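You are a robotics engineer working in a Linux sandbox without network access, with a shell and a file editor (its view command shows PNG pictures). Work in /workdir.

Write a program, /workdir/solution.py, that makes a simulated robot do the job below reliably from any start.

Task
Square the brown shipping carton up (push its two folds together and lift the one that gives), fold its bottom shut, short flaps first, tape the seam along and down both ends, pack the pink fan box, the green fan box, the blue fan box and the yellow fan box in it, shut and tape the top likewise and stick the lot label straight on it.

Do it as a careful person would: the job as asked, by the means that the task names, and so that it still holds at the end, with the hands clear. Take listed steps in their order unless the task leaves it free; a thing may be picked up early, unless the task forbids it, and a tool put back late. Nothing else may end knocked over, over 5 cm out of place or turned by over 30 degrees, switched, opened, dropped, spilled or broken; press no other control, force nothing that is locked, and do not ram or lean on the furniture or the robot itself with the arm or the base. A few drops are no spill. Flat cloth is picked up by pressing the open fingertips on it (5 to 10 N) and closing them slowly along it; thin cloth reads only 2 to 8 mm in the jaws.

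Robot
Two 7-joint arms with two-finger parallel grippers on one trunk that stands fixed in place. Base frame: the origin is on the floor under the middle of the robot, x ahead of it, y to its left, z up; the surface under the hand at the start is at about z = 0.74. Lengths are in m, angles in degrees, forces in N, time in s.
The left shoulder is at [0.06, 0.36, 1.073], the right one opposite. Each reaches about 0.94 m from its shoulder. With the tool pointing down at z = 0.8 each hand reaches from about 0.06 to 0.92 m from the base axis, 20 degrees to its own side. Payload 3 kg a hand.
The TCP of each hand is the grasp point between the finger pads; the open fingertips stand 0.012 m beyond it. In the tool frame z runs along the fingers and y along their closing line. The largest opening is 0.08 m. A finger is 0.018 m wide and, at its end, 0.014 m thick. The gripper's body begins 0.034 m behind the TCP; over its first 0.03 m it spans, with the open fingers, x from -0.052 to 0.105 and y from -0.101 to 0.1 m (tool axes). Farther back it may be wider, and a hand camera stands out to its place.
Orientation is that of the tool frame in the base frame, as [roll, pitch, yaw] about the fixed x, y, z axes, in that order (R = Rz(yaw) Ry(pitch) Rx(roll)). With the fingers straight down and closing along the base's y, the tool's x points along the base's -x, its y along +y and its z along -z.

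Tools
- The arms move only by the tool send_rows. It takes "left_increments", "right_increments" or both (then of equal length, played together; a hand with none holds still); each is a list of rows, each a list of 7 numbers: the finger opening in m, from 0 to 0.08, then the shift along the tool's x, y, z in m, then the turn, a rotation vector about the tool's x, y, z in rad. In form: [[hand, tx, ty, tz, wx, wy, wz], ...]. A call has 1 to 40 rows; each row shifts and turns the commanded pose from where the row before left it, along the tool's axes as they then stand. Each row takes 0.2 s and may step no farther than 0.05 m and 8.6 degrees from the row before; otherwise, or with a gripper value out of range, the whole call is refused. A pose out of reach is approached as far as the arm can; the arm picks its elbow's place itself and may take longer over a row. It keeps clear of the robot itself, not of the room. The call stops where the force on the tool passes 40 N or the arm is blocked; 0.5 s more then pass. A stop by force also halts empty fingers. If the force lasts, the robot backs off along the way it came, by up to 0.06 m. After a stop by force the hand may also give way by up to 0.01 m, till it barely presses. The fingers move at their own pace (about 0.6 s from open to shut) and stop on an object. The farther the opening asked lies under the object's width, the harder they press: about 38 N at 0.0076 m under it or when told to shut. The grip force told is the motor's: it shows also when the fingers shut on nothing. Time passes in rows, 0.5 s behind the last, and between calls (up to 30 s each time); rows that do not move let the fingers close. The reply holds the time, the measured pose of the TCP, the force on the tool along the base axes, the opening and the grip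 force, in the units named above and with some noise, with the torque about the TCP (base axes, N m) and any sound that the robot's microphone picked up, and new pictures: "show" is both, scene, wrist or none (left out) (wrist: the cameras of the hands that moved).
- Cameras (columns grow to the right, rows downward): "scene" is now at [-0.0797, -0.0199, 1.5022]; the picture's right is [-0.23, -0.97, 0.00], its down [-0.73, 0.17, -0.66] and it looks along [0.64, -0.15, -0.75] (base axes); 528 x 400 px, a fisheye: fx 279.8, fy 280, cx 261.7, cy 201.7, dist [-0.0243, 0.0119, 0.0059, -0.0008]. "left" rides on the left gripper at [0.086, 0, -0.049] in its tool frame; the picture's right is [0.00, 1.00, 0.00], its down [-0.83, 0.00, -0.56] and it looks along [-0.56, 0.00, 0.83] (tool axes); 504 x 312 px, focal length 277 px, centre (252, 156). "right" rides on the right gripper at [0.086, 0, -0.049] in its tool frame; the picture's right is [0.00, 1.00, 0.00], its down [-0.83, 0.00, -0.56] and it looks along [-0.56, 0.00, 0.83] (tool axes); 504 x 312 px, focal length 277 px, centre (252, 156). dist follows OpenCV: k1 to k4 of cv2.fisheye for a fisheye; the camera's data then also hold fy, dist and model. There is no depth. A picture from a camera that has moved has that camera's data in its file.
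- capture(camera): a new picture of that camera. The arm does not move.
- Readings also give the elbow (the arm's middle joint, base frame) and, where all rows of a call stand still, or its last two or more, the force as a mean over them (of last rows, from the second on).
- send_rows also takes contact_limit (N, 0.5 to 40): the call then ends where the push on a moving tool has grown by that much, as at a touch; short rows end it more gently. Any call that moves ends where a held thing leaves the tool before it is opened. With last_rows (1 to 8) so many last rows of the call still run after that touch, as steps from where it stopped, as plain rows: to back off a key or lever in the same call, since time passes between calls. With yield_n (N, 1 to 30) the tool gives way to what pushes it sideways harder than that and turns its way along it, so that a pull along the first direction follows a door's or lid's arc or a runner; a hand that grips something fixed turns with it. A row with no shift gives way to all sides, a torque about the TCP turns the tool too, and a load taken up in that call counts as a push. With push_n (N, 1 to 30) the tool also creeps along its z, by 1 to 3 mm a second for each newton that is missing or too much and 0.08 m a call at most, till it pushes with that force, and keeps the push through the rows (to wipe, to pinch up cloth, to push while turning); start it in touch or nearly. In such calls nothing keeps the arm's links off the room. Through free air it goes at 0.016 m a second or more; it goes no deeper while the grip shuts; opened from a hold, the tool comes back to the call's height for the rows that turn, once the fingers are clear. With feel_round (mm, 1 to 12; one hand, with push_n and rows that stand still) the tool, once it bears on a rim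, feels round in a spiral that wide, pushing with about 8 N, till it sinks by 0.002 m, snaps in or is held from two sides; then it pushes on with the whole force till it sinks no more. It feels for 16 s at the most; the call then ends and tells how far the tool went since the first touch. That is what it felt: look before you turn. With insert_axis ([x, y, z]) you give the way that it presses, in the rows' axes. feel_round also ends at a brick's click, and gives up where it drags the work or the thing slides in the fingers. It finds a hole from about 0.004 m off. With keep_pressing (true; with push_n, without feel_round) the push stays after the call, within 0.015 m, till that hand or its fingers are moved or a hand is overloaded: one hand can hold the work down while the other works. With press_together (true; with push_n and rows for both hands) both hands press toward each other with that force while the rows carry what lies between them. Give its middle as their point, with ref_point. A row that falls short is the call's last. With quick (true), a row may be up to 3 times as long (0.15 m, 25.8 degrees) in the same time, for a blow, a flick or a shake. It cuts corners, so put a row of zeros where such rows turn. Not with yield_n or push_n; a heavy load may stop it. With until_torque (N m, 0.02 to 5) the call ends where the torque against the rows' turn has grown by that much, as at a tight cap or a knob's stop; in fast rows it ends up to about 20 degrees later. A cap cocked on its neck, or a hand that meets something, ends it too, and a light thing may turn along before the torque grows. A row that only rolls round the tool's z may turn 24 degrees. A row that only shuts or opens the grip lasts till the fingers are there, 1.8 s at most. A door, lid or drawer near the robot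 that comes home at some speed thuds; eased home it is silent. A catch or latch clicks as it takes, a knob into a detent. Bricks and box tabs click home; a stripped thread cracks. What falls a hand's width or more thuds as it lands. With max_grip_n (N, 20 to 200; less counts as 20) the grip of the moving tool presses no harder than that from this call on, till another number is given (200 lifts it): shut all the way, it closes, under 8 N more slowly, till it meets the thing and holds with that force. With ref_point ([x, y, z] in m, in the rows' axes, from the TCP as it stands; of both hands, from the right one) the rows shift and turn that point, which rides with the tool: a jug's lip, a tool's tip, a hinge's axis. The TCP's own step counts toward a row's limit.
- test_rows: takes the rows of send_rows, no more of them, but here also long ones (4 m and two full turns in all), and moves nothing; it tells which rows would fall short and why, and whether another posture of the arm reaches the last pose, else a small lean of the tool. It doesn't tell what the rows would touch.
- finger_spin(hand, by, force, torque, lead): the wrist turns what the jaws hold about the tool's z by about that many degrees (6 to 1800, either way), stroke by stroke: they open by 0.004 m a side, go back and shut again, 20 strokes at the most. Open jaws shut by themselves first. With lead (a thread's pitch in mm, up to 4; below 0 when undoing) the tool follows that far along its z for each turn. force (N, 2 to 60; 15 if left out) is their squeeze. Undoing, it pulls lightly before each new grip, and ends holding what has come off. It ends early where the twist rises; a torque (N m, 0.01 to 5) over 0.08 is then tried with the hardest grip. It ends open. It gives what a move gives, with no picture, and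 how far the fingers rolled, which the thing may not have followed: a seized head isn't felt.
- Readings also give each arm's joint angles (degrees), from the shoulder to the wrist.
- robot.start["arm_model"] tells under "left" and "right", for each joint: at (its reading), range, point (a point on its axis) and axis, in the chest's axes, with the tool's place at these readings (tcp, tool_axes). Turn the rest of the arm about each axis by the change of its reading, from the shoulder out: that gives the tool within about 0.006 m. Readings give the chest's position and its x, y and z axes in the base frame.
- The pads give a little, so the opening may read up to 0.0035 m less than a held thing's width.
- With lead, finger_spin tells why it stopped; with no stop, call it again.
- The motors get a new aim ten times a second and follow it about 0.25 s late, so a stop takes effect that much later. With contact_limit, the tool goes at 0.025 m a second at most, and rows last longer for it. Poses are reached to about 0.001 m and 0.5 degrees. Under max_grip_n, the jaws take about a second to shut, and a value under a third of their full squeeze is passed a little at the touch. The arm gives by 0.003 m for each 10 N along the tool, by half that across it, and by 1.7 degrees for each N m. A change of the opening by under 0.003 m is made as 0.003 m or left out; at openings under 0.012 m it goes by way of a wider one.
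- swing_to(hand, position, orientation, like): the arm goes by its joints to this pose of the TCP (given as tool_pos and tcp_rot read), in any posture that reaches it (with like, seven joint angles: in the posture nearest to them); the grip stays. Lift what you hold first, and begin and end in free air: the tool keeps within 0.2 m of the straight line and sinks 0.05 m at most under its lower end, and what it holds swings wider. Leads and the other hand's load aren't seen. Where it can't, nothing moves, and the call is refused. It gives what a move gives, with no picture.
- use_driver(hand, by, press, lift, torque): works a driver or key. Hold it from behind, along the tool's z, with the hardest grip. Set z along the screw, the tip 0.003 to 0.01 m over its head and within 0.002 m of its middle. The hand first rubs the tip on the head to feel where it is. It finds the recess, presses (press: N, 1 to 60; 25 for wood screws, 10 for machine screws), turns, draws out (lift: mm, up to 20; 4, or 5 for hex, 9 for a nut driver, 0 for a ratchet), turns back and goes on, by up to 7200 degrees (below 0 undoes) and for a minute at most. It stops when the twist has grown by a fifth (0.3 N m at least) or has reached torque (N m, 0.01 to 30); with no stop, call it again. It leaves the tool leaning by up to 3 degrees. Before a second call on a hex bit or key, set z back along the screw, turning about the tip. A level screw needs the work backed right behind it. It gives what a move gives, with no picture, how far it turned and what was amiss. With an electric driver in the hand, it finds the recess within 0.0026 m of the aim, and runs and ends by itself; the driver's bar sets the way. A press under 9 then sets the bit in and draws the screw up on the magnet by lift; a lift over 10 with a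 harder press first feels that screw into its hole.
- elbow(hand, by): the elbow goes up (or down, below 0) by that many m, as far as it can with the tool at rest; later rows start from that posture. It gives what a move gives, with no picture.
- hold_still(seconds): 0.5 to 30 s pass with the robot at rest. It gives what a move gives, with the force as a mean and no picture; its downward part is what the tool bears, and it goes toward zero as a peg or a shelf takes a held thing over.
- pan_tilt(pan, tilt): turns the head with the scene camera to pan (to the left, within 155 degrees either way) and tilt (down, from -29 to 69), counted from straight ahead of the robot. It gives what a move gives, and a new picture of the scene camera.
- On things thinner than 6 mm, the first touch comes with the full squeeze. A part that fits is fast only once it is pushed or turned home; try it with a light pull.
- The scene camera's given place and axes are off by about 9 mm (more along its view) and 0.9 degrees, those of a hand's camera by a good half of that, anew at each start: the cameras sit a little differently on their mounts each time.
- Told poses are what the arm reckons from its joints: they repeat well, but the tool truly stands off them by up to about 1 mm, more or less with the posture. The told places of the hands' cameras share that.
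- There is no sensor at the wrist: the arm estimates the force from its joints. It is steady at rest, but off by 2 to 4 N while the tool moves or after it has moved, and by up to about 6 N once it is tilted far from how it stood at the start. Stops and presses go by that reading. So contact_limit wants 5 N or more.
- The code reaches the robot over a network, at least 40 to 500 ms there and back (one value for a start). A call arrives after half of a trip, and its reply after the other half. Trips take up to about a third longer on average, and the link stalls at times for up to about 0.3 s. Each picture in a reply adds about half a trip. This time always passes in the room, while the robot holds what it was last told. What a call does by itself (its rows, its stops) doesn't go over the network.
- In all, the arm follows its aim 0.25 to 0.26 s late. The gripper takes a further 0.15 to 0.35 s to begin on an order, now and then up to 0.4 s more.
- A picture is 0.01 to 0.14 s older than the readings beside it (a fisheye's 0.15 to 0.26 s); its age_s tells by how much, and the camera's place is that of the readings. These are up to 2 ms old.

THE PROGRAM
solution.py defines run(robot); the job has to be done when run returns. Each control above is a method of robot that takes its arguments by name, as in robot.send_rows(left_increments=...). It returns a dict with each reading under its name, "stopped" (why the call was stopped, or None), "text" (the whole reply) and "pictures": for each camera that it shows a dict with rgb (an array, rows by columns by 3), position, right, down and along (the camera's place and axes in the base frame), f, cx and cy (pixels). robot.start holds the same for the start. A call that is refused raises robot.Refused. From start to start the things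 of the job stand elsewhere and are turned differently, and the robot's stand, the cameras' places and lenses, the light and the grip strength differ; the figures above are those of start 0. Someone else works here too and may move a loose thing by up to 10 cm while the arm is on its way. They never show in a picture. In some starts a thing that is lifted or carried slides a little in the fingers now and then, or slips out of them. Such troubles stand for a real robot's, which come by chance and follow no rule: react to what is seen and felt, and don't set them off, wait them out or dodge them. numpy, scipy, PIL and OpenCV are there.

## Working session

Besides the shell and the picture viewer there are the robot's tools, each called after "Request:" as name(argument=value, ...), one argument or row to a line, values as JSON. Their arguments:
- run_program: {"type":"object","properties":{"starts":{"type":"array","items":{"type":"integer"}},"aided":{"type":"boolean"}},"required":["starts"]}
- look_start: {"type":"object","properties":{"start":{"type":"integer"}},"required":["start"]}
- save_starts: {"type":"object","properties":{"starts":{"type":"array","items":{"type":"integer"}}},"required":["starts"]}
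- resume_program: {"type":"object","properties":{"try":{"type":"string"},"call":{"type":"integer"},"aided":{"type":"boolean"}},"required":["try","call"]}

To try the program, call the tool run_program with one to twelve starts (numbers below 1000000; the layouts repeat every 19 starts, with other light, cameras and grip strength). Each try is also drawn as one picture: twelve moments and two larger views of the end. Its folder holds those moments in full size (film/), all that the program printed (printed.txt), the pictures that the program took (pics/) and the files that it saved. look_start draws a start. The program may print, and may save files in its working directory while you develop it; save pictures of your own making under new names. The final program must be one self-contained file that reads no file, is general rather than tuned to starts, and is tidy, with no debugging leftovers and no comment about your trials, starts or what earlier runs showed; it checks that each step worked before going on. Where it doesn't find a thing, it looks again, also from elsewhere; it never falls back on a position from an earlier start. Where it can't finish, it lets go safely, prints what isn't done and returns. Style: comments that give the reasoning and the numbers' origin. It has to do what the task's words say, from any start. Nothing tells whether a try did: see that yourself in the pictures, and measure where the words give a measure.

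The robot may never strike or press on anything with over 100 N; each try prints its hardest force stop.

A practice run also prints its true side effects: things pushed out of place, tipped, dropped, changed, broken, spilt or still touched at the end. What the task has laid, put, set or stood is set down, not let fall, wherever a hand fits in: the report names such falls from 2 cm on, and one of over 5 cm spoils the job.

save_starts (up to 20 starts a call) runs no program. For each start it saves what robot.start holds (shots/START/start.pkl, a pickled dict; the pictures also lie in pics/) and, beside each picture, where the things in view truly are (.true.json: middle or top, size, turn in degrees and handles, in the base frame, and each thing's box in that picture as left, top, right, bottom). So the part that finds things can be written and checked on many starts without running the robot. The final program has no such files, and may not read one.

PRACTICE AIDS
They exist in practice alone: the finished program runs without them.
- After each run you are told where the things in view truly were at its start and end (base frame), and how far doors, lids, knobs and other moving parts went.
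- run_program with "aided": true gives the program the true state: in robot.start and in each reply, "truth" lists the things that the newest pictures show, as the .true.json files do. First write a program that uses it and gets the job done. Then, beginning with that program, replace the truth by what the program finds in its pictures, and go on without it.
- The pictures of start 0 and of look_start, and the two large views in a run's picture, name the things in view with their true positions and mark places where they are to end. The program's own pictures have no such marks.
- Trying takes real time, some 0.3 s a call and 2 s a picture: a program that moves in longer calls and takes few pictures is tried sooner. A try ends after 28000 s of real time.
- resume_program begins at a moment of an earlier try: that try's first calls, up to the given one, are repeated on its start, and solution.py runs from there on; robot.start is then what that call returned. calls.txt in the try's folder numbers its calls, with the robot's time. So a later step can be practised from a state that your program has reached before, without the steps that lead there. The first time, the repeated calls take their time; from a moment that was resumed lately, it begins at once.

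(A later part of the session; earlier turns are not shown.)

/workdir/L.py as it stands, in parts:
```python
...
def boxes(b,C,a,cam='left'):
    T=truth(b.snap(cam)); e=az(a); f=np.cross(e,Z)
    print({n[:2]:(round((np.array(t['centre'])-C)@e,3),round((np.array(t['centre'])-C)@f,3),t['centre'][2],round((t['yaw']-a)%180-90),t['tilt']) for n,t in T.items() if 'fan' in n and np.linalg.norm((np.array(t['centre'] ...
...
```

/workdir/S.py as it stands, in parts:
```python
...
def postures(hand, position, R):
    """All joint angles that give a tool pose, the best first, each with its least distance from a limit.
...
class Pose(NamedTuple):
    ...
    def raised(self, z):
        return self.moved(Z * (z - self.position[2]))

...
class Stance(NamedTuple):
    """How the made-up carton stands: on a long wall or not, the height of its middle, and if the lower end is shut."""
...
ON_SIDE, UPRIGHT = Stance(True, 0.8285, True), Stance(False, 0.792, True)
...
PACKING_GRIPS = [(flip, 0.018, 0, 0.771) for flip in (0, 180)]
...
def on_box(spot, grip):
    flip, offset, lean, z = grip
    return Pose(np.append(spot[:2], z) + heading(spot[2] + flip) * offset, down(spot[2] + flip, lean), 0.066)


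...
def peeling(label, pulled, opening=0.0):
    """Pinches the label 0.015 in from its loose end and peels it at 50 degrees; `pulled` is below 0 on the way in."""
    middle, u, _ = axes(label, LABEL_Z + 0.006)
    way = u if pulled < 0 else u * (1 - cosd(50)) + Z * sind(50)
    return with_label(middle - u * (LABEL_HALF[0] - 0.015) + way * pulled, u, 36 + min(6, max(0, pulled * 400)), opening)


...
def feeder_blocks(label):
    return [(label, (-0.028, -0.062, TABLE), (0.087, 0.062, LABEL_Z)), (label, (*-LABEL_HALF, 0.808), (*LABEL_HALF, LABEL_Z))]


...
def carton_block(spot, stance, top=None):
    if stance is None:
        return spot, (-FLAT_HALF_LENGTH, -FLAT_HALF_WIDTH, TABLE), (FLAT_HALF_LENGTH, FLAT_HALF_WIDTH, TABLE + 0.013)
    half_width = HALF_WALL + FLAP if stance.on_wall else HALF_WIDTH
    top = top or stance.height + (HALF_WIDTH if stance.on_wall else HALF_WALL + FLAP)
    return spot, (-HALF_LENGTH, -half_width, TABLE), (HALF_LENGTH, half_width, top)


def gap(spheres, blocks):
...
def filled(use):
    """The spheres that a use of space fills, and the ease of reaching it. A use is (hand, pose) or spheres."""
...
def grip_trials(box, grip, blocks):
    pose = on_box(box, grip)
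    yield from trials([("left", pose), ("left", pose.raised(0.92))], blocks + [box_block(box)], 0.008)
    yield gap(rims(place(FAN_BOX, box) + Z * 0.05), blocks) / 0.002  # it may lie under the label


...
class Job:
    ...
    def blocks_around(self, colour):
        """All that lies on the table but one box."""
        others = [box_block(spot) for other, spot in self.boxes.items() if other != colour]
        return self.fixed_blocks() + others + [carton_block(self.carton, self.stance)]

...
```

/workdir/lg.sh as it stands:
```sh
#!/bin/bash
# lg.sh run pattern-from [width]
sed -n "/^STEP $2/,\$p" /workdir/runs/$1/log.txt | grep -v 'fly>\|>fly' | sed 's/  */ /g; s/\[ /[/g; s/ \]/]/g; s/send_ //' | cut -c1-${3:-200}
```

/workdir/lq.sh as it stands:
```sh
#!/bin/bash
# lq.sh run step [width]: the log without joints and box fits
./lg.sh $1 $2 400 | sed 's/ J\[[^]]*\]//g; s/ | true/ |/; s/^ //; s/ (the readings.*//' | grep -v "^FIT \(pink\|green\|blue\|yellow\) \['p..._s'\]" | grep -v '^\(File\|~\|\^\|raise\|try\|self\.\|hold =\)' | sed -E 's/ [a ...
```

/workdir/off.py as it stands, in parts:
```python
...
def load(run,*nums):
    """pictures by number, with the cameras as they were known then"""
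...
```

```bash
cd /workdir; for r in runs/101*; do echo == $r; grep -h "^STEP\|LETGO\|TROUBLE\|ODD\|REFUSED" $r/log.txt | cut -c1-170; grep -o " G[0-9]* " $r/log.txt | sort | uniq -c | tr '\n' ' '; done
```

```text
== runs/101_start21
STEP 0 look at the table 0.0 cpu 0 carton None work None
STEP 1 square the carton up 47.9 cpu 4 carton [ 0.7018 -0.3457 91.2316] work None
STEP 2 stand it bottom up 221.7 cpu 9 carton [ 0.6469 -0.3516 84.8604] work [ 0.578 -0.14  85.   ]
STEP 3 fold the short bottom flaps 266.5 cpu 10 carton [ 0.5814 -0.1363 85.3137] work [ 0.578 -0.14  85.   ]
STEP 4 fold the long bottom flaps 309.4 cpu 11 carton [ 0.582  -0.1374 85.301 ] work [ 0.578 -0.14  85.   ]
STEP 5 tape the bottom 351.2 cpu 11 carton [ 0.5824 -0.1383 85.7506] work [ 0.578 -0.14  85.   ]
STEP 6 lay it on its side 564.7 cpu 13 carton [ 0.5778 -0.1372 85.3423] work [ 0.578 -0.14  85.   ]
STEP 7 stand it upright 610.8 cpu 14 carton [ 0.6194 -0.1449 85.0049] work [ 0.578 -0.14  85.   ]
STEP 8 pack the pink fan box 656.4 cpu 15 carton [ 0.586  -0.1416 84.795 ] work [ 0.578 -0.14  85.   ]
STEP 9 pack the green fan box 722.3 cpu 15 carton [ 0.5848 -0.1417 85.0864] work [ 0.578 -0.14  85.   ]
STEP 10 pack the blue fan box 791.8 cpu 16 carton [ 0.5855 -0.141  85.0301] work [ 0.578 -0.14  85.   ]
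LETGO <run_path>.FellShort: a move ended early (left hand out of reach, approached as far as the arm can) ['pack:1980', 'lay_in:1997', 'carry_box:1549']
LETGO <run_path>.FellShort: a move ended early (left hand out of reach, approached as far as the arm can) ['pack:1980', 'lay_in:1997', 'carry_box:1549']
LETGO <run_path>.FellShort: a move ended early (left hand out of reach, approached as far as the arm can) ['pack:1980', 'lay_in:1997', 'carry_box:1549']
LETGO <run_path>.FellShort: a move ended early (left hand out of reach, approached as far as the arm can) ['pack:1980', 'lay_in:1997', 'carry_box:1549']
TROUBLE a move ended early (left hand out of reach, approached as far as the arm can)
      9  G0        4  G17        5  G18        1  G21        1  G27        1  G28        1  G37  == runs/101_start26
STEP 0 look at the table 0.0 cpu 1 carton None work None
STEP 1 square the carton up 49.9 cpu 4 carton [ 0.5691 -0.3925 96.5593] work None
STEP 2 stand it bottom up 260.3 cpu 9 carton [ 0.5453 -0.3689 89.3746] work [ 0.516 -0.2   70.   ]
STEP 3 fold the short bottom flaps 306.8 cpu 10 carton [ 0.5162 -0.1999 70.4402] work [ 0.516 -0.2   70.   ]
STEP 4 fold the long bottom flaps 350.5 cpu 10 carton [ 0.5146 -0.1997 70.3578] work [ 0.516 -0.2   70.   ]
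STEP 5 tape the bottom 393.2 cpu 11 carton [ 0.5155 -0.2008 70.1478] work [ 0.516 -0.2   70.   ]
STEP 6 lay it on its side 616.0 cpu 13 carton [ 0.5112 -0.2    69.9678] work [ 0.516 -0.2   70.   ]
STEP 7 stand it upright 660.5 cpu 13 carton [ 0.5556 -0.2147 69.4749] work [ 0.516 -0.2   70.   ]
STEP 8 pack the pink fan box 706.4 cpu 14 carton [ 0.5222 -0.2028 68.6475] work [ 0.516 -0.2   70.   ]
STEP 9 pack the green fan box 774.7 cpu 15 carton [ 0.5212 -0.2071 68.2644] work [ 0.516 -0.2   70.   ]
STEP 10 pack the blue fan box 847.7 cpu 16 carton [ 0.521  -0.207  67.8233] work [ 0.516 -0.2   70.   ]
STEP 11 pack the yellow fan box 916.7 cpu 17 carton [ 0.5204 -0.2071 68.0326] work [ 0.516 -0.2   70.   ]
STEP 12 fold the short top flaps 976.6 cpu 18 carton [ 0.5202 -0.2071 67.9958] work [ 0.516 -0.2   70.   ]
STEP 13 fold the long top flaps 1023.7 cpu 18 carton [ 0.5132 -0.2046 68.1982] work [ 0.516 -0.2   70.   ]
STEP 14 tape the top 1071.4 cpu 18 carton [ 0.5136 -0.2047 68.1195] work [ 0.516 -0.2   70.   ]
STEP 15 stick the label on 1295.7 cpu 20 carton [ 0.5133 -0.2049 67.9393] work [ 0.516 -0.2   70.   ]
LETGO run_path>.Touched: a move ended early (stopped in row 4 (left hand): the force on the tool changed by as much as was asked; the commanded pose now lies on the row's
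LETGO run_path>.Touched: a move ended early (stopped in row 6 (left hand): the force on the tool changed by as much as was asked; the commanded pose now lies on the row's
LETGO run_path>.Touched: a move ended early (stopped in row 7 (left hand): the force on the tool changed by as much as was asked; the commanded pose now lies on the row's
LETGO run_path>.Touched: a move ended early (stopped in row 7 (left hand): the force on the tool changed by as much as was asked; the commanded pose now lies on the row's
TROUBLE a move ended early (stopped in row 7 (left hand): the force on the tool changed by as much as was asked; the commanded pose now lies on the row's line, as far alo
      8  G0        3  G18        7  G19        2  G22        1  G25        2  G31  == runs/101_start32
STEP 0 look at the table 0.0 cpu 0 carton None work None
STEP 1 square the carton up 52.3 cpu 4 carton [ 0.6029 -0.2546 94.9592] work None
STEP 2 stand it bottom up 194.0 cpu 9 carton [ 0.5489 -0.2503 85.2707] work [ 0.498 -0.18  85.   ]
STEP 3 fold the short bottom flaps 239.2 cpu 10 carton [ 0.5027 -0.1801 85.2807] work [ 0.498 -0.18  85.   ]
STEP 4 fold the long bottom flaps 283.8 cpu 11 carton [ 0.5033 -0.1804 85.2838] work [ 0.498 -0.18  85.   ]
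STEP 5 tape the bottom 327.4 cpu 11 carton [ 0.5031 -0.1798 85.1685] work [ 0.498 -0.18  85.   ]
STEP 6 lay it on its side 546.4 cpu 13 carton [ 0.4983 -0.1777 85.2043] work [ 0.498 -0.18  85.   ]
STEP 7 stand it upright 594.9 cpu 14 carton [ 0.5418 -0.1839 85.5162] work [ 0.498 -0.18  85.   ]
STEP 8 pack the pink fan box 642.3 cpu 15 carton [ 0.5056 -0.1815 84.4894] work [ 0.498 -0.18  85.   ]
STEP 9 pack the green fan box 709.5 cpu 16 carton [ 0.5057 -0.1862 84.2469] work [ 0.498 -0.18  85.   ]
STEP 10 pack the blue fan box 775.4 cpu 16 carton [ 0.506  -0.1853 84.3296] work [ 0.498 -0.18  85.   ]
STEP 11 pack the yellow fan box 846.2 cpu 17 carton [ 0.5061 -0.1857 84.3482] work [ 0.498 -0.18  85.   ]
STEP 12 fold the short top flaps 961.5 cpu 19 carton [ 0.5065 -0.1858 84.3034] work [ 0.498 -0.18  85.   ]
STEP 13 fold the long top flaps 1011.9 cpu 20 carton [ 0.5023 -0.1848 84.334 ] work [ 0.498 -0.18  85.   ]
STEP 14 tape the top 1060.6 cpu 20 carton [ 0.5017 -0.1856 83.7912] work [ 0.498 -0.18  85.   ]
STEP 15 stick the label on 1284.6 cpu 22 carton [ 0.5017 -0.1852 83.7992] work [ 0.498 -0.18  85.   ]
STEP 16 clear the hands 1381.7 cpu 23 carton [ 0.5018 -0.1849 83.8584] work [ 0.498 -0.18  85.   ]
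      9  G0        1  G15        1  G16        1  G17       13  G22  == runs/101_start35
STEP 0 look at the table 0.0 cpu 0 carton None work None
STEP 1 square the carton up 51.2 cpu 4 carton [  0.5394  -0.1785 176.    ] work None
LETGO run_path>.Trouble: a move ended early (stopped in row 7 (right hand): the force on the tool passed its limit at 40 N (the readings are from after the stop); the com
STEP 2 stand it bottom up 490.4 cpu 23 carton [  0.4221  -0.1694 100.2873] work [ 0.428 -0.2   90.   ]
STEP 3 fold the short bottom flaps 535.2 cpu 24 carton [ 0.4324 -0.2006 89.741 ] work [ 0.428 -0.2   90.   ]
STEP 4 fold the long bottom flaps 579.4 cpu 25 carton [ 0.4294 -0.1994 89.875 ] work [ 0.428 -0.2   90.   ]
STEP 5 tape the bottom 622.4 cpu 25 carton [ 0.4308 -0.1994 89.9023] work [ 0.428 -0.2   90.   ]
LETGO <run_path>.Trouble: the carton is not where it was ['tape:1956', 'tape_from_left:1925', 'follow_carton:1883']
  REFUSED swing_to the robot refused a call (it found no way there; nothing moved)
  REFUSED swing_to the robot refused a call (it found no way there; nothing moved)
  REFUSED swing_to the robot refused a call (it found no way there; nothing moved)
  REFUSED swing_to the robot refused a call (it found no way there; nothing moved)
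  REFUSED swing_to the robot refused a call (it found no way there; nothing moved)
  REFUSED swing_to the robot refused a call (it found no way there; nothing moved)
  REFUSED swing_to the robot refused a call (it found no way there; nothing moved)
  REFUSED swing_to the robot refused a call (it found no way there; nothing moved)
LETGO <run_path>.Trouble: the left arm finds no way to [ 0.2  -0.22  1.1 ] ['tape:1955', 'fly:1390', 'swing:1372']
  REFUSED swing_to the robot refused a call (it found no way there; nothing moved)
  REFUSED swing_to the robot refused a call (it found no way there; nothing moved)
  REFUSED swing_to the robot refused a call (it found no way there; nothing moved)
  REFUSED swing_to the robot refused a call (it found no way there; nothing moved)
  REFUSED swing_to the robot refused a call (it found no way there; nothing moved)
  REFUSED swing_to the robot refused a call (it found no way there; nothing moved)
  REFUSED swing_to the robot refused a call (it found no way there; nothing moved)
  REFUSED swing_to the robot refused a call (it found no way there; nothing moved)
LETGO <run_path>.Trouble: the left arm finds no way to [ 0.19 -0.21  1.1 ] ['tape:1955', 'fly:1390', 'swing:1372']
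  REFUSED swing_to the robot refused a call (it found no way there; nothing moved)
  REFUSED swing_to the robot refused a call (it found no way there; nothing moved)
  REFUSED swing_to the robot refused a call (it found no way there; nothing moved)
  REFUSED swing_to the robot refused a call (it found no way there; nothing moved)
  REFUSED swing_to the robot refused a call (it found no way there; nothing moved)
  REFUSED swing_to the robot refused a call (it found no way there; nothing moved)
  REFUSED swing_to the robot refused a call (it found no way there; nothing moved)
  REFUSED swing_to the robot refused a call (it found no way there; nothing moved)
LETGO <run_path>.Trouble: the left arm finds no way to [ 0.19 -0.21  1.1 ] ['tape:1955', 'fly:1390', 'swing:1372']
TROUBLE the left arm finds no way to [ 0.19 -0.21  1.1 ]
      6  G0        4  G19        6  G20        1  G39        3  G40  
```

View /workdir/runs/101_start32/film.png

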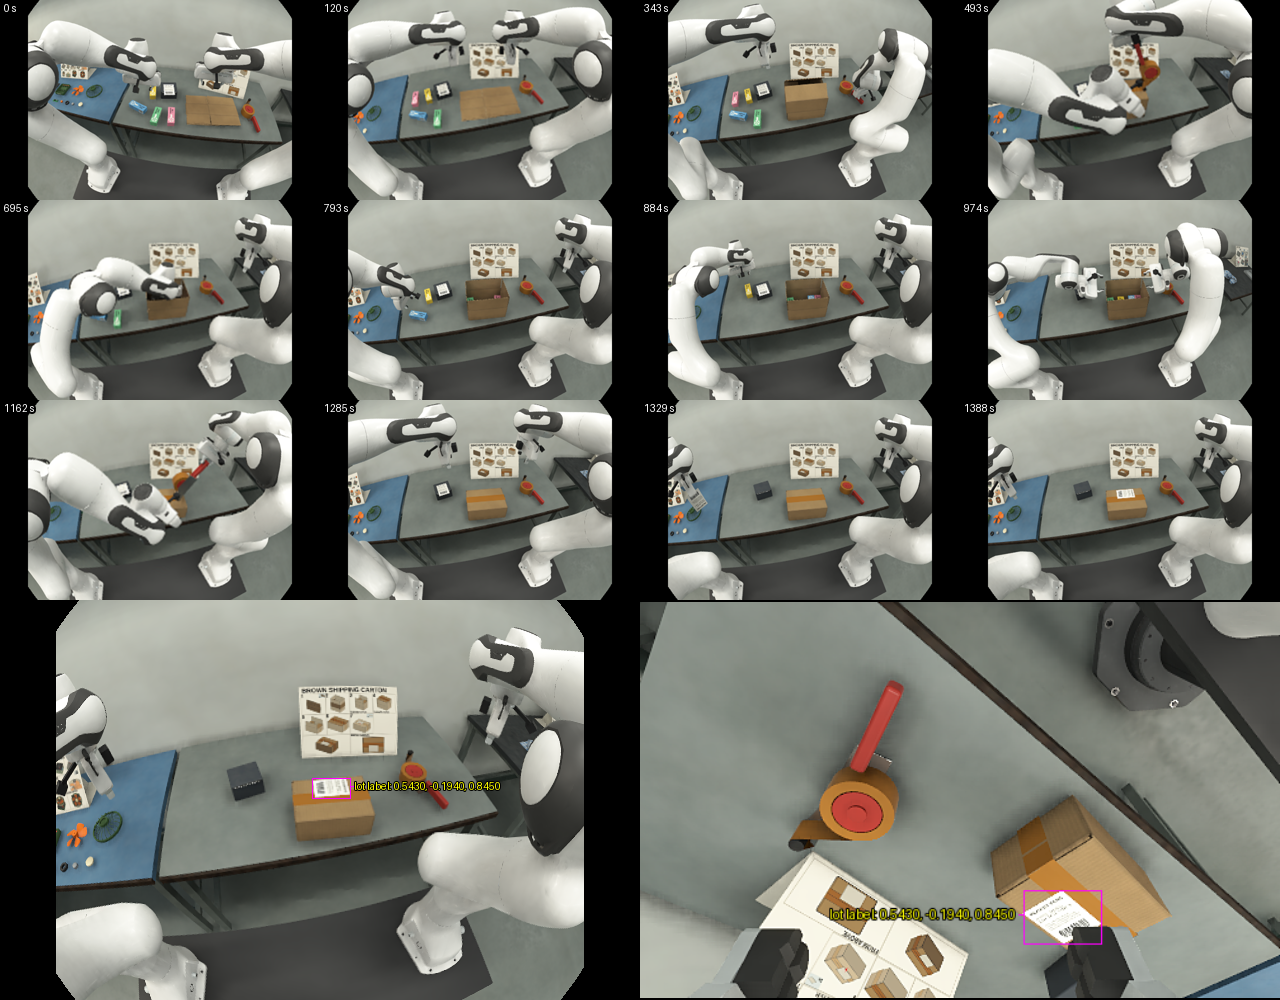

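```bash
cd /workdir; echo ---21; ./lg.sh 101_start21 10 400 | grep -v "^FIT" | head -14 | cut -c1-220; echo ---26; ./lq.sh 101_start26 15 190 | head -42
```

```text
---21
STEP 10 pack the blue fan box 791.8 cpu 16 carton [0.5855 -0.141 85.0301] work [0.578 -0.14 85.]
 807.4 pack>pick_box:1524 L [0.613 0.217 0.9] F[0 1 1] o0.066 J[130 -45 -110 119 -52 57 -171] 
 810.1 pack>pick_box:1524 L [0.613 0.217 0.816] F[-1 1 1] o0.066 J[136 -51 -120 118 -62 50 -167] 
 813.1 pack>pick_box:1533 L [0.615 0.216 0.771] F[0 1 1] o0.066 J[140 -55 -126 116 -65 47 -165] 
 816.1 pack>pick_box:1534 L [0.615 0.216 0.772] F[0 1 1] o0.044 J[140 -55 -126 116 -65 47 -165] G18 
 818.9 lay_in>carry_box:1545 L [0.614 0.217 0.991] F[0 0 -2] o0.044 J[122 -39 -99 117 -44 64 -176] 
 823.9 lay_in>carry_box:1549 L [0.613 -0.063 0.991] F[-1 0 -1] o0.044 J[164 -75 -89 84 -69 88 2] SHORT left hand out of reach, approached as far as the arm can row 22 (row 22: joint 1 at its end (1 is at the shoulder); s
LETGO <run_path>.FellShort: a move ended early (left hand out of reach, approached as far as the arm can) ['pack:1980', 'lay_in:1997', 'carry_box:1549']
 825.1 attempt>let_go:1406 L [0.615 -0.059 1.011] F[-1 0 -3] o0.044 J[164 -73 -90 83 -66 88 2] SHORT left hand out of reach, approached as far as the arm can row 3 (row 3: joint 1 at its end (1 is at the shoulder); short
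 825.8 set_box_down>carry_box:1545 L [0.615 -0.059 1.011] F[-1 0 -3] o0.044 J[164 -73 -90 83 -66 88 2] 
 833.5 set_box_down>carry_box:1549 L [0.615 0.216 0.87] F[-1 0 0] o0.044 J[123 -81 -94 116 -84 83 -161] 
 834.8 return_box>set_box_down:1556 L [0.615 0.217 0.829] F[-1 0 0] o0.044 J[124 -83 -98 116 -87 79 -161] 
 837.8 return_box>set_box_down:1558 L [0.615 0.218 0.772] F[-1 2 3] o0.044 J[126 -83 -106 114 -90 73 -160] 
 840.0 return_box>set_box_down:1559 L [0.615 0.217 0.771] F[0 1 1] o0.066 J[126 -83 -106 114 -90 72 -160] G0 
---26
STEP 15 stick the label on 1295.7 cpu 20 carton [0.5133 -0.2049 67.9393] work [0.516 -0.2 70.]
FIT white ['p135_l', 'p136_s'] [0.7436 -0.1006 25.9444] m1.00 n95 | [0.745, -0.101, 0.815] -64.0 0 
1305.5 glide:1377 L [0.598 -0.171 1.1] F[1 -3 1] o0.080 
FIT card ['p137_s'] [0.5138 -0.2037 67.9924 -2.2487 88.6911 89.964 90. 87.0145] m0.88 n119 | [0.596, -0.235, 0.792] -112.0 90 bbf=90.0 btf=90.3 bw=91.0 fbf=90.2 ftf=90.3 lbf=89.8 ltf=90.0 lw
1320.7 drag:1615 L [0.532 -0.118 0.859] F[-3 2 6] o0.000 R [0.498 -0.294 0.856] F[-2 -1 6] o0.000 
1325.0 drag:1616 L [0.51 -0.253 0.859] F[1 4 5] o0.000 R [0.476 -0.427 0.856] F[1 3 5] o0.000 
1326.2 drag:1617 L [0.509 -0.255 0.88] F[0 -1 0] o0.000 R [0.476 -0.428 0.879] F[0 -1 1] o0.000 
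1328.1 glide:1377 L [0.509 -0.255 1.098] F[0 -3 -2] o0.000 R [0.475 -0.429 1.1] F[0 0 0] o0.000 
FIT card ['p138_s', 'p139_l', 'p140_r'] [0.4938 -0.3275 68.1349 -2.0095 88.3976 111.3038 85.5698 97.7551] m0.94 n781 | [0.576, -0.357, 0.792] -111.0 90 bbf=90.0 btf=90.3 bw=91.0 fbf=90.2 ftf
FIT white ['p141_l', 'p142_s'] [0.7417 -0.1024 25.944] m0.98 n49 | [0.745, -0.101, 0.815] -64.0 0 
1347.9 peel_label:2046 L [0.666 -0.139 0.853] F[0 -2 -1] o0.040 STOP stopped in row 4 (left hand): the force on the tool changed by as much as was asked; the commanded pose now lies on the r
LETGO .Touched: a move ended early (stopped in row 4 (left hand): the force on the tool changed by as much as was asked; the commanded pose now lies on the row's line, as far along as the to
1349.3 let_go:1406 L [0.643 -0.15 0.881] F[2 -5 0] o0.040 
1351.2 glide:1377 L [0.641 -0.152 1.1] F[2 -3 -1] o0.040 
FIT card ['p143_s', 'p144_l', 'p145_r'] [0.4922 -0.3288 68.4776 -1.8592 88.8586 179.5423 85.6841 91.901] m0.95 n777 | [0.575, -0.358, 0.792] -111.0 90 bbf=90.0 btf=90.3 bw=91.0 fbf=90.2 ftf=
FIT white ['p146_l', 'p147_s'] [0.7437 -0.1006 25.833] m1.00 n96 | [0.745, -0.101, 0.815] -64.0 0 
1370.8 glide:1377 L [0.597 -0.172 1.1] F[0 -2 0] o0.080 
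FIT card ['p148_s'] [0.4924 -0.3275 69.0645 -1.9277 88.8586 89.871 85.6952 90.] m0.88 n143 | [0.575, -0.358, 0.792] -111.0 90 bbf=90.0 btf=90.3 bw=91.0 fbf=90.2 ftf=90.3 lbf=89.8 ltf=90.0 lw
1387.7 drag:1615 L [0.511 -0.245 0.859] F[-2 1 2] o0.000 R [0.477 -0.417 0.856] F[-2 0 6] o0.000 
1388.7 drag:1616 L [0.511 -0.254 0.859] F[0 4 3] o0.000 R [0.476 -0.428 0.856] F[0 4 5] o0.000 
1389.9 drag:1617 L [0.511 -0.256 0.881] F[-2 0 -2] o0.000 R [0.475 -0.429 0.879] F[1 0 0] o0.000 
1391.8 glide:1377 L [0.51 -0.256 1.099] F[-3 -1 -2] o0.000 R [0.476 -0.429 1.1] F[1 -1 0] o0.000 
FIT card ['p149_s', 'p150_l', 'p151_r'] [0.4922 -0.3361 68.4762 -2.0273 89.0626 94.4209 95.7038 112.4525] m0.94 n751 | [0.575, -0.365, 0.792] -111.0 90 bbf=90.0 btf=90.3 bw=91.0 fbf=90.2 ftf
FIT white ['p152_l', 'p153_s'] [0.7415 -0.1024 25.9388] m0.98 n49 | [0.745, -0.101, 0.815] -64.0 0 
1412.0 peel_label:2046 L [0.666 -0.139 0.843] F[2 -2 1] o0.040 STOP stopped in row 6 (left hand): the force on the tool changed by as much as was asked; the commanded pose now lies on the ro
LETGO .Touched: a move ended early (stopped in row 6 (left hand): the force on the tool changed by as much as was asked; the commanded pose now lies on the row's line, as far along as the to
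1413.4 let_go:1406 L [0.643 -0.15 0.87] F[1 -3 0] o0.040 
1415.2 glide:1377 L [0.64 -0.153 1.1] F[0 -3 1] o0.040 
FIT card ['p154_s', 'p155_l', 'p156_r'] [0.4907 -0.3374 68.729 -2.0829 88.5962 93.9169 88.7073 96.6435] m0.95 n789 | [0.574, -0.366, 0.792] -111.0 90 bbf=90.0 btf=90.2 bw=91.0 fbf=90.2 ftf=9
FIT white ['p157_l', 'p158_s'] [0.7436 -0.1005 26.0601] m1.00 n97 | [0.745, -0.101, 0.815] -64.0 0 
1436.8 glide:1377 L [0.596 -0.173 1.1] F[1 -2 0] o0.080 
FIT white ['p159_l', 'p160_s'] [0.7415 -0.1023 25.9142] m0.98 n49 | [0.745, -0.101, 0.815] -64.0 0 
1451.0 peel_label:2046 L [0.665 -0.139 0.841] F[0 -2 2] o0.040 STOP stopped in row 7 (left hand): the force on the tool changed by as much as was asked; the commanded pose now lies on the ro
LETGO .Touched: a move ended early (stopped in row 7 (left hand): the force on the tool changed by as much as was asked; the commanded pose now lies on the row's line, as far along as the to
1452.5 let_go:1406 L [0.642 -0.15 0.869] F[0 -4 0] o0.040 
1454.3 glide:1377 L [0.639 -0.153 1.099] F[1 -3 0] o0.040 
FIT card ['p161_s', 'p162_l', 'p163_r'] [0.4904 -0.3379 68.8196 -1.6342 88.561 93.6965 86.8768 96.7932] m0.95 n757 | [0.574, -0.366, 0.792] -111.0 90 bbf=90.0 btf=90.2 bw=91.0 fbf=90.2 ftf=9
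FIT white ['p164_l', 'p165_s'] [0.7438 -0.1004 25.9173] m1.00 n96 | [0.745, -0.101, 0.815] -64.0 0 
1475.7 glide:1377 L [0.597 -0.173 1.1] F[0 -3 -2] o0.080 
FIT white ['p166_l', 'p167_s'] [0.7417 -0.102 25.8731] m1.00 n50 | [0.745, -0.101, 0.815] -64.0 0 
1490.4 peel_label:2046 L [0.666 -0.138 0.838] F[2 -3 2] o0.040 STOP stopped in row 7 (left hand): the force on the tool changed by as much as was asked; the commanded pose now lies on the ro
LETGO .Touched: a move ended early (stopped in row 7 (left hand): the force on the tool changed by as much as was asked; the commanded pose now lies on the row's line, as far along as the to
```

```bash
cd /workdir; cat src/c_rig.py | sed -n 1,154p
```

```text
# ---------------------------------------------------------------- moving the robot

class Pose(NamedTuple):
    """A hand's place, orientation and opening; an opening of None stays as it is."""
    position: np.ndarray
    R: np.ndarray
    opening: float = None

    def moved(self, shift):
        return self._replace(position=self.position + shift)

    def raised(self, z):
        return self.moved(Z * (z - self.position[2]))

    def opened(self, opening):
        return self._replace(opening=opening)


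def tip_at(point, R, opening, x=0.0, y=0.0):
    """The pose that puts a point (x, y) of the plane of the fingertips at `point`."""
    return Pose(point - R @ [x, y, 0.012], R, opening)


def increment(start, goal):
    """The row that leads from one pose to another."""
    spin = Rotation.from_matrix(start.R.T @ goal.R).as_rotvec()
    opening = start.opening if goal.opening is None else goal.opening
    return [float(value) for value in (opening, *((goal.position - start.position) @ start.R), *spin)]


def between(start, goal, share):
    opening, *row = increment(start, goal)
    shift, spin = np.reshape(row, (2, 3)) * share
    return Pose(start.position + start.R @ shift, start.R @ cv2.Rodrigues(spin)[0], opening)


# Among the things a hand sinks by no more than this a row: with the stop's delay, a blow then stays under 85 N.
SINK = 0.011


class Touched(Trouble):
    """A move with a contact limit has met something."""


class Dropped(Trouble):
    """What a hand held has left it."""


class FellShort(Trouble):
    """An arm has come to the end of its reach or of a joint."""


class Refused(Trouble):
    """The robot has not taken a call."""


class Rig:
    """The robot's calls, in terms of poses in the base frame."""

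    def __init__(self, robot):
        self.robot, self.readings = robot, dict(robot.start)
        self.aim = {hand: self.pose(hand) for hand in HANDS}
        self.cameras = {name: Camera(name) for name in ("scene", *HANDS)}

    def call(self, control, **arguments):
        try:
            reply = getattr(self.robot, control)(**arguments)
        except self.robot.Refused as refusal:
            raise Refused(f"the robot refused a call ({refusal})") from None
        self.readings.update(reply, heard=reply.get("heard") or "")
        return reply

    def pose(self, hand):
        R = Rotation.from_euler("xyz", self.readings[hand + "_tcp_rot"], degrees=True).as_matrix()
        return Pose(np.array(self.readings[hand + "_tool_pos"]), R, min(0.08, max(0.0, self.opening(hand))))

    def opening(self, hand):
        return self.readings[hand + "_opening"]

    def joints(self, hand):
        return np.array(self.readings[hand + "_joint angles"])

    def force(self, hand):
        return np.array(self.readings[hand + "_contact_force"])

    def wait(self, seconds):
        self.call("hold_still", seconds=seconds)

    def move(self, left=None, right=None, step=0.04, turn=7.5, loose=False, **options):
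        """Straight moves through poses, both hands' in step, by at most `step` m and `turn` degrees a row.

        Any stop is trouble, except with `loose` that something has left the jaws.
        """
        paths = {hand: [path] if isinstance(path, Pose) else list(path)
                 for hand, path in zip(HANDS, (left, right)) if path is not None}
        poses = {hand: [self.aim[hand]] for hand in paths}
        for i in range(max(map(len, paths.values()))):
            legs = {hand: (poses[hand][-1], path[min(i, len(path) - 1)]) for hand, path in paths.items()}
            sizes = [np.linalg.norm(np.reshape(increment(*leg)[1:], (2, 3)), axis=1) for leg in legs.values()]
            sinking = [start.position[2] - goal.position[2] for start, goal in legs.values() if goal.position[2] < 1.05]
            count = max(1, math.ceil(max(*np.max(sizes, 0) / [step, math.radians(turn)], max(sinking, default=0) / SINK) - 1e-6))
            for hand, leg in legs.items():
                poses[hand] += [between(*leg, (k + 1) / count) for k in range(count)]
        while len(poses[hand]) > 1:
            rows = {hand + "_increments": [increment(*pair) for pair in zip(way, way[1:41])] for hand, way in poses.items()}
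            reply = self.call("send_rows", **rows, **options)
            stop = reply["stopped"] or next((key for key in reply if "out of reach" in key), None)
            row = re.search(r"row (\d+)", stop or "")
            poses = {hand: way[min(int(row[1]) if row else 40, len(way) - 1):] for hand, way in poses.items()}
            for hand, way in poses.items():
                self.aim[hand] = self.pose(hand).opened(way[0].opening) if stop else way[0]
            if stop and loose and "left the tool" in stop:
                return self.move(**poses, step=step, turn=turn, loose=loose, **options)
            if stop:
                kinds = {"as much as was asked": Touched, "left the tool": Dropped, "out of reach": FellShort}
                raise next((kinds[words] for words in kinds if words in stop), Trouble)(f"a move ended early ({stop})")

    def grip(self, hand, opening, force=200):
        """Opens or shuts the fingers, with at most this force, and gives the opening they come to."""
        self.move(**{hand: [self.aim[hand].opened(opening)] * 6}, max_grip_n=force, loose=True)
        return self.opening(hand)

    def swing(self, hand, pose, like):
        """Goes through free air to a pose, in the posture most like some joint angles, and tells if it got there.

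        Where the way to that posture is barred the robot takes any other one, so the elbow's place is checked.
        """
        def go(position, R, joints):
            angles = Rotation.from_matrix(R).as_euler("xyz", degrees=True)
            try:
                reply = self.call("swing_to", hand=hand, position=position.tolist(), orientation=angles.tolist(), like=joints.tolist())
            except Refused:
                return False
            self.aim[hand] = self.pose(hand).opened(self.aim[hand].opening)
            if reply["stopped"]:
                raise Trouble(f"the {hand} arm was stopped: {reply['stopped']}")
            return np.linalg.norm(reply[hand + "_elbow"] - arm_spheres(hand, joints)[ELBOW, :3]) < 0.12

        like = min((joints for joints, _ in postures(hand, pose.position, pose.R)), key=partial(unlike, like), default=like)
        if go(pose.position, pose.R, like):
            return True
        # A wide change of the wrist strays too far from the straight line: stop half way, fingers down.
        ends = np.array([self.pose(hand).position, pose.position])
        middle = np.append(ends.mean(0)[:2], ends[:, 2].max() + 0.03)
        stops = [(down(yaw), joints) for yaw in range(0, 360, 15) for joints, _ in postures(hand, middle, down(yaw))[:1]]
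        stops.sort(key=lambda stop: unlike(stop[1], (like + self.joints(hand)) / 2))
        return any(go(middle, *stop) and go(pose.position, pose.R, like) for stop in stops[:3])

    def picture(self, name):
        data = self.call("capture", camera=name)["pictures"][name]
        robot = [arm_spheres(hand, self.joints(hand)) for hand in HANDS] + [hand_spheres(*self.pose(hand)) for hand in HANDS]
        return Picture(self.cameras[name], data, np.concatenate(robot))
```

```bash
cd /workdir; sed -n 60,197p src/a_base.py; cat > k63.py <<'EOF'
import pickle,sys
from S import *
np.set_printoptions(precision=3,suppress=True,linewidth=200)
clock,(i,st,cams,aims)=pickle.load(open('runs/101_start21/state10.pkl','rb'))
j=Job.__new__(Job); j.__dict__.update(st); j.stance=Stance(*j.stance)
print(j.boxes)
for g in PACKING_GRIPS:
    p=on_box(j.boxes['blue'],g); print(g, list(grip_trials(j.boxes['blue'],g,j.blocks_around('blue'))), [(q.round(),round(m)) for q,m in postures('left',p.position,p.R)][:4])
EOF
python k63.py
```

```text
    """Tool orientation with the fingers along z and the camera on the side of x."""
    x = unit(x - z * (x @ z))
    return np.column_stack([x, np.cross(z, x), z])


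def leaning(direction, lean):
    """Straight down, but leaning by an angle towards a level direction."""
    return direction * sind(lean) - Z * cosd(lean)


def down(yaw, lean=0):
    """Fingers down, leaning towards a heading; the hand's camera looks ahead along that heading."""
    return frame(leaning(heading(yaw), lean), -heading(yaw))


def axes(spot, height=0.0):
    """A spot's point at a height, and its directions e and f."""
    return np.array([spot[0], spot[1], height]), heading(spot[2]), heading(spot[2] - 90)


def place(points, spot):
    """Points of a thing's own frame (x along its heading) in the base frame."""
    return np.asarray(points) @ rot(Z, spot[2]).T + [spot[0], spot[1], 0]


def shifted(spot, along, left=0.0, turn=0.0):
    """A spot moved along its heading and to its left, and turned."""
    return np.array([*place([along, left, 0], spot)[:2], spot[2] + turn])


def grid(spot, along, across, height):
    """Points at all pairs of distances along a spot's heading and to its left."""
    u, v = np.meshgrid(along, across, indexing="ij")
    return place(np.stack([u, v, np.full(u.shape, height)], -1), spot)


def cuboid(low, high):
    """The six faces of a box between two corners, as quads."""
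    corners = np.array(list(itertools.product(*zip(low, high))))
    return corners[[[0, 1, 3, 2], [4, 5, 7, 6], [0, 1, 5, 4], [2, 3, 7, 6], [0, 2, 6, 4], [1, 3, 7, 5]]]


def drum(x, y, radius, low, high):
    """An upright cylinder, as quads."""
    rim = [(x + radius * cosd(a), y + radius * sind(a)) for a in range(0, 361, 15)]
    sides = [[(*p, low), (*q, low), (*q, high), (*p, high)] for p, q in zip(rim, rim[1:])]
    caps = [[(x, y, z)] + [(*p, z) for p in rim[i:i + 3]] for i in range(0, 24, 2) for z in (low, high)]
    return np.array(sides + caps)


# ---------------------------------------------------------------- the arms' kinematics
# Link lengths as read from robot.start["arm_model"]. The left arm's readings mirror the right arm's.

SHOULDER = {hand: np.array([0.06, 0.36 * SIDE[hand], 1.073]) for hand in HANDS}
UPPER_ARM, ELBOW_OFFSET, FOREARM, WRIST_OFFSET, TOOL_LENGTH = 0.316, 0.0825, 0.384, 0.088, 0.207
# The elbow's lower limit is raised to 40: the arm is straight at about 27 and has no reserve left there.
LIMITS = np.array([[-164, 164], [-99, 99], [-164, 164], [40, 174], [-164, 164], [-33, 179], [-209, 119]])
ELBOW = 8  # its place among an arm's spheres


def arm_spheres(hand, joints):
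    """Spheres (x, y, z, radius) that fill an arm down to its hand."""
    R, frames = np.eye(3), []
    for i, angle in enumerate(joints):
        R = R @ (rot(Y, angle) if i % 2 else rot(Z, -SIDE[hand] * angle))
        frames.append(R)
    shoulder = SHOULDER[hand]
    elbow = shoulder + frames[2] @ [ELBOW_OFFSET, 0, UPPER_ARM]
    wrist = elbow + frames[3] @ [-ELBOW_OFFSET, 0, FOREARM]
    tcp = wrist + frames[5] @ [-WRIST_OFFSET, 0, TOOL_LENGTH]
    spheres = [(shoulder - Z * d, 0.083) for d in (0, 0.08, 0.16, 0.24, 0.32)]
    spheres += [(shoulder + frames[2][:, 2] * d, 0.073) for d in (0.08, 0.16, 0.24)] + [(elbow, 0.088)]
    spheres += [(wrist - frames[3][:, 2] * d, 0.068) for d in (0.36, 0.29, 0.22, 0.15, 0.08, 0)]
    spheres += [(wrist + frames[4] @ [0, 0.07, -d], 0.048) for d in (0, 0.07, 0.14)]
    spheres += [(tcp - R[:, 2] * d, 0.05) for d in (0.26, 0.21, 0.16, 0.11)]
    return np.array([(*centre, radius) for centre, radius in spheres])


def hand_spheres(position, R, opening):
    """Spheres (x, y, z, radius) that fill a hand: its body, the block and the camera on it, and the fingers."""
    spheres = [(x, y, z, 0.018) for x in (-0.014, 0.014) for y in np.linspace(-0.084, 0.084, 7) for z in (-0.052, -0.082)]
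    spheres += [(-0.034, y, -0.062, 0.019) for y in (-0.015, 0.015)] + [(0.048, 0, -0.066, 0.018), (0.084, 0, -0.052, 0.026)]
    spheres += [(0, side * (opening / 2 + radius), z, radius) for side in (1, -1)
                for z, radius in ((0.004, 0.008), (-0.008, 0.009), (-0.023, 0.012))]
    spheres = np.array(spheres)
    return np.column_stack([position + spheres[:, :3] @ R.T, spheres[:, 3]])


def postures(hand, position, R):
    """All joint angles that give a tool pose, the best first, each with its least distance from a limit.

    The last joint is swept through its range; the other six then follow in closed form.
    """
    def dot(a, b):
        return (a * b).sum(-1, keepdims=True)

    sign = -SIDE[hand]
    l1, l2 = math.hypot(UPPER_ARM, ELBOW_OFFSET), math.hypot(FOREARM, ELBOW_OFFSET)
    bend1, bend2 = math.atan2(ELBOW_OFFSET, UPPER_ARM), math.atan2(ELBOW_OFFSET, FOREARM)
    j7 = np.radians(np.tile(np.arange(-207, 119, 3.0), 2))[:, None]
    branch = np.repeat([1, -1], len(j7) // 2)[:, None]
    x6 = np.cos(j7) * R[:, 0] - sign * np.sin(j7) * R[:, 1]
    y6 = np.cross(R[:, 2], x6)
    reach = position - TOOL_LENGTH * R[:, 2] + WRIST_OFFSET * x6 - SHOULDER[hand]
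    length = np.sqrt(dot(reach, reach))
    reach = reach / length
    with np.errstate(invalid="ignore", divide="ignore"):
        j4 = np.pi - np.arccos((l1 ** 2 + l2 ** 2 - length ** 2) / (2 * l1 * l2)) + bend1 + bend2
        slope = np.arccos((l2 ** 2 + length ** 2 - l1 ** 2) / (2 * l2 * length)) + bend2
        across = y6 - reach * dot(y6, reach)
        size = np.sqrt(dot(across, across))
        share = dot(reach, y6) / np.tan(slope) / size
        to_elbow = (share * across + branch * np.sqrt(1 - share ** 2) * np.cross(reach, across)) / size
    z4, y4 = np.cos(slope) * reach - np.sin(slope) * to_elbow, np.cross(to_elbow, reach)
    x4 = np.cross(y4, z4)
    z3 = np.cos(j4) * z4 - np.sin(j4) * x4
    j1, j2 = np.arctan2(z3[:, 1:2], z3[:, :1]), np.arccos(np.clip(z3[:, 2:], -1, 1))
    j3 = np.arctan2(y4[:, 2:], -np.cross(y4, z3)[:, 2:])
    j5, j6 = np.arctan2(-dot(y6, x4), dot(y6, y4)), np.arctan2(-dot(z4, x6), dot(z4, R[:, 2]))
    back = np.pi * (abs(j3) > np.pi / 2)
    q = np.degrees(np.hstack([sign * wrap(j1 + back, 2 * np.pi), np.cos(back) * j2, sign * wrap(j3 + back, 2 * np.pi),
                              j4, sign * j5, j6, j7]))
    margin = np.minimum(q - LIMITS[:, 0], LIMITS[:, 1] - q).min(1)
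    swivel = np.degrees(np.arcsin(np.minimum(abs(y4[:, 2]), 1)))
    good = np.flatnonzero((margin > 0) & (to_elbow[:, 2] > 0) & (swivel < 55))
    # An upright elbow keeps the arms apart and off the work; nearness to a limit weighs three times as much.
    order = good[np.argsort(swivel[good] + 3 * np.maximum(0, 30 - margin[good]))]
    return list(zip(q[order], margin[order]))


def unlike(joints, other):
    """How much two postures differ. The first and third joints count together: with the upper arm upright they are one."""
    change = joints - other
    return abs(change[0] + change[2]) + abs(change[4:]).sum()


def posture(hand, position, R):
    return next(iter(postures(hand, position, R)), (None, -1))
{'blue': array([  0.626,   0.206, 140.792]), 'yellow': array([  0.837,   0.186, 130.624])}
(0, 0.018, 0, 0.771) [np.float64(1.3125000000000002), np.float64(3.625), np.float64(48.17060341485016)] [(array([ -17.,   39.,   29.,  119.,  -37.,   31., -180.]), 29), (array([ -21.,   41.,   33.,  119.,  -42.,   33., -177.]), 32), (array([ -25.,   43.,   38.,  118.,  -47.,   35., -174.]), 35), (array([ -13.,   38.,   25.,  120.,  -32.,   29., -183.]), 26)]
(180, 0.018, 0, 0.771) [np.float64(1.3125000000000002), np.float64(7.357849170301666), np.float64(48.17060341485016)] [(array([ 17.,  37.,  -1., 114.,   1.,  29., -24.]), 60), (array([ 13.,  37.,   3., 114.,  -3.,  29., -21.]), 60), (array([ 21.,  37.,  -4., 114.,   6.,  29., -27.]), 60), (array([  9.,  38.,   6., 114.,  -8.,  29., -18.]), 60)]
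```

```bash
cd /workdir; grep "peel_label:2046" runs/101_start26/log.txt | cut -c1-130; cat off.py; cat > k63.py <<'EOF'
import pickle,sys
from off import *
clock,(i,st,cams,aims)=pickle.load(open('runs/101_start26/state15.pkl','rb'))
lab=np.array([0.7417,-0.1024,25.94])
for car,z in (((0.4938,-0.3275,68.1),0.853),((0.4922,-0.3361,68.5),0.843)):
    p=peeling(lab,-0.035,0.04); print(p.position); p=p.raised(z)
    sp,_=filled(('left',p)); g=np.array([gap(s[None],[carton_block(np.array(car),UPRIGHT,0.845)]) for s in sp]); k=g.argsort()[:4]
    print(g[k],((sp[k,:3]-p.position)@p.R).round(3), sp[k])
    g=np.array([gap(s[None],feeder_blocks(lab)) for s in sp]); print('feeder',g.min())
EOF
python k63.py; ls runs/101_start26/p14[12]*
```

```text
  1347.9 send_ stick_label>peel_label:2046 L [ 0.666 -0.139  0.853] F[ 0 -2 -1] o0.040 J[  43   56    8   72  -73   59 -152]   STO
LETGO run_path>.Touched: a move ended early (stopped in row 4 (left hand): the force on the tool changed by as much as was asked; 
  1412.0 send_ stick_label>peel_label:2046 L [ 0.666 -0.139  0.843] F[ 2 -2  1] o0.040 J[  43   57    8   72  -74   60 -152]   STO
LETGO run_path>.Touched: a move ended early (stopped in row 6 (left hand): the force on the tool changed by as much as was asked; 
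  1451.0 send_ stick_label>peel_label:2046 L [ 0.665 -0.139  0.841] F[ 0 -2  2] o0.040 J[  42   58    9   72  -74   60 -152]   STO
LETGO run_path>.Touched: a move ended early (stopped in row 7 (left hand): the force on the tool changed by as much as was asked; 
  1490.4 send_ stick_label>peel_label:2046 L [ 0.666 -0.138  0.838] F[ 2 -3  2] o0.040 J[  43   58    8   72  -73   59 -152]   STO
LETGO run_path>.Touched: a move ended early (stopped in row 7 (left hand): the force on the tool changed by as much as was asked; 
from S import *
import pickle,glob,json
np.set_printoptions(precision=4, suppress=True, linewidth=200)
def start_pics(s):
    st=pickle.load(open(f'/workdir/shots/{s}/start.pkl','rb'))
    sp=np.concatenate([arm_spheres(h,st[h+'_joint angles']) for h in HANDS]+[hand_spheres(np.array(st[h+'_tool_pos']),down(0),0.08) for h in HANDS])
    return {n:Picture(Camera(n),d,sp) for n,d in st['pictures'].items()}
def run_pics(d,cams=None,sel='*'):
    cams=cams or {n:Camera(n) for n in('scene','left','right')}; out=[]
    for f in sorted(glob.glob(f'{d}/p{sel}_*.pkl')):
        k=pickle.load(open(f,'rb')); sp=np.concatenate([arm_spheres(h,k['joints'][h]) for h in HANDS]+[hand_spheres(*k['pose'][h]) for h in HANDS])
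        p=Picture(cams[k['name']],k['data'],sp); p.k=k; p.tag=f.split('/')[-1][:-4]; t=k['truth'] or []
        p.truth={x['name']:x for x in (t['things'] if isinstance(t,dict) else t)}; out.append(p)
    return out,cams
def draw(p,things,sc=2,extra=(),crop=None,edges=True):
    im=cv2.resize(p.data['rgb'][:,:,::-1],None,fx=sc,fy=sc,interpolation=cv2.INTER_CUBIC)
    cl=cv2.resize(p.clear,None,fx=sc,fy=sc,interpolation=cv2.INTER_NEAREST); im[cl==0]=im[cl==0]*0.6
    T=lambda uv:np.int32(((uv+0.5)*sc-0.5)*8)
    for t in things:
        for q in t.quads():
            r=(q[:,None]+(np.roll(q,-1,0)-q)[:,None]*np.arange(4)[:,None]/4).reshape(-1,3); cv2.polylines(im,[T(p.project(r))],True,(255,255,0),1,cv2.LINE_AA,3)
        if edges and t.colour!='dark':
            n,E=outline(t,p,0.006)
            if E:
                for uv in E[4]: cv2.circle(im,tuple(int(v) for v in T(uv)),8,(0,0,255),-1,cv2.LINE_AA,3)
    for P in extra: cv2.polylines(im,[T(p.project(P))],False,(0,255,0),1,cv2.LINE_AA,3)
    if crop: im=im[int(crop[1]*sc):int(crop[3]*sc),int(crop[0]*sc):int(crop[2]*sc)]
    cv2.putText(im,getattr(p,'tag',''),(3,14),0,0.5,(0,255,255),1)
    return im
def mont(ims,cols,out='/workdir/v/a.png'):
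    H=max(i.shape[0] for i in ims);W=max(i.shape[1] for i in ims); rows=-(-len(ims)//cols); M=np.zeros((rows*H,cols*W,3),np.uint8)
    for k,i in enumerate(ims): M[k//cols*H:k//cols*H+i.shape[0],k%cols*W:k%cols*W+i.shape[1]]=i
    cv2.imwrite(out,M)
def load(run,*nums):
    """pictures by number, with the cameras as they were known then"""
    out=[]
    for n in nums:
        f=glob.glob(f'/workdir/runs/{run}/p{n:03d}_*.pkl')[0]; k=pickle.load(open(f,'rb'))
        c=Camera(k['name']); c.cast,c.error=k['cams'][k['name']]
        sp=np.concatenate([arm_spheres(h,k['joints'][h]) for h in HANDS]+[hand_spheres(*k['pose'][h]) for h in HANDS])
        p=Picture(c,k['data'],sp); p.k=k; p.tag=f.split('/')[-1][:-4]; t=k['truth'] or []
        p.truth={x['name']:x for x in (t['things'] if isinstance(t,dict) else t)}; out.append(p)
    return out
[ 0.6637 -0.1403  0.8281]
[0.0001 0.0142 0.0181 0.0189] [[ 0.014  0.084 -0.082]
 [ 0.014  0.056 -0.082]
 [ 0.014  0.084 -0.052]
 [-0.014  0.084 -0.082]] [[ 0.5658 -0.2035  0.8332  0.018 ]
 [ 0.5806 -0.1963  0.8559  0.018 ]
 [ 0.5876 -0.1929  0.8156  0.018 ]
 [ 0.5535 -0.1784  0.8332  0.018 ]]
feeder 0.03685422429806277
[ 0.6637 -0.1403  0.8281]
[0.0085 0.0206 0.0264 0.0275] [[ 0.014  0.084 -0.082]
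 [ 0.014  0.056 -0.082]
 [ 0.014  0.084 -0.052]
 [-0.014  0.084 -0.082]] [[ 0.5658 -0.2035  0.8232  0.018 ]
 [ 0.5806 -0.1963  0.8459  0.018 ]
 [ 0.5876 -0.1929  0.8056  0.018 ]
 [ 0.5535 -0.1784  0.8232  0.018 ]]
feeder 0.03503456488003907
runs/101_start26/p141_left.pkl
runs/101_start26/p142_scene.pkl
```

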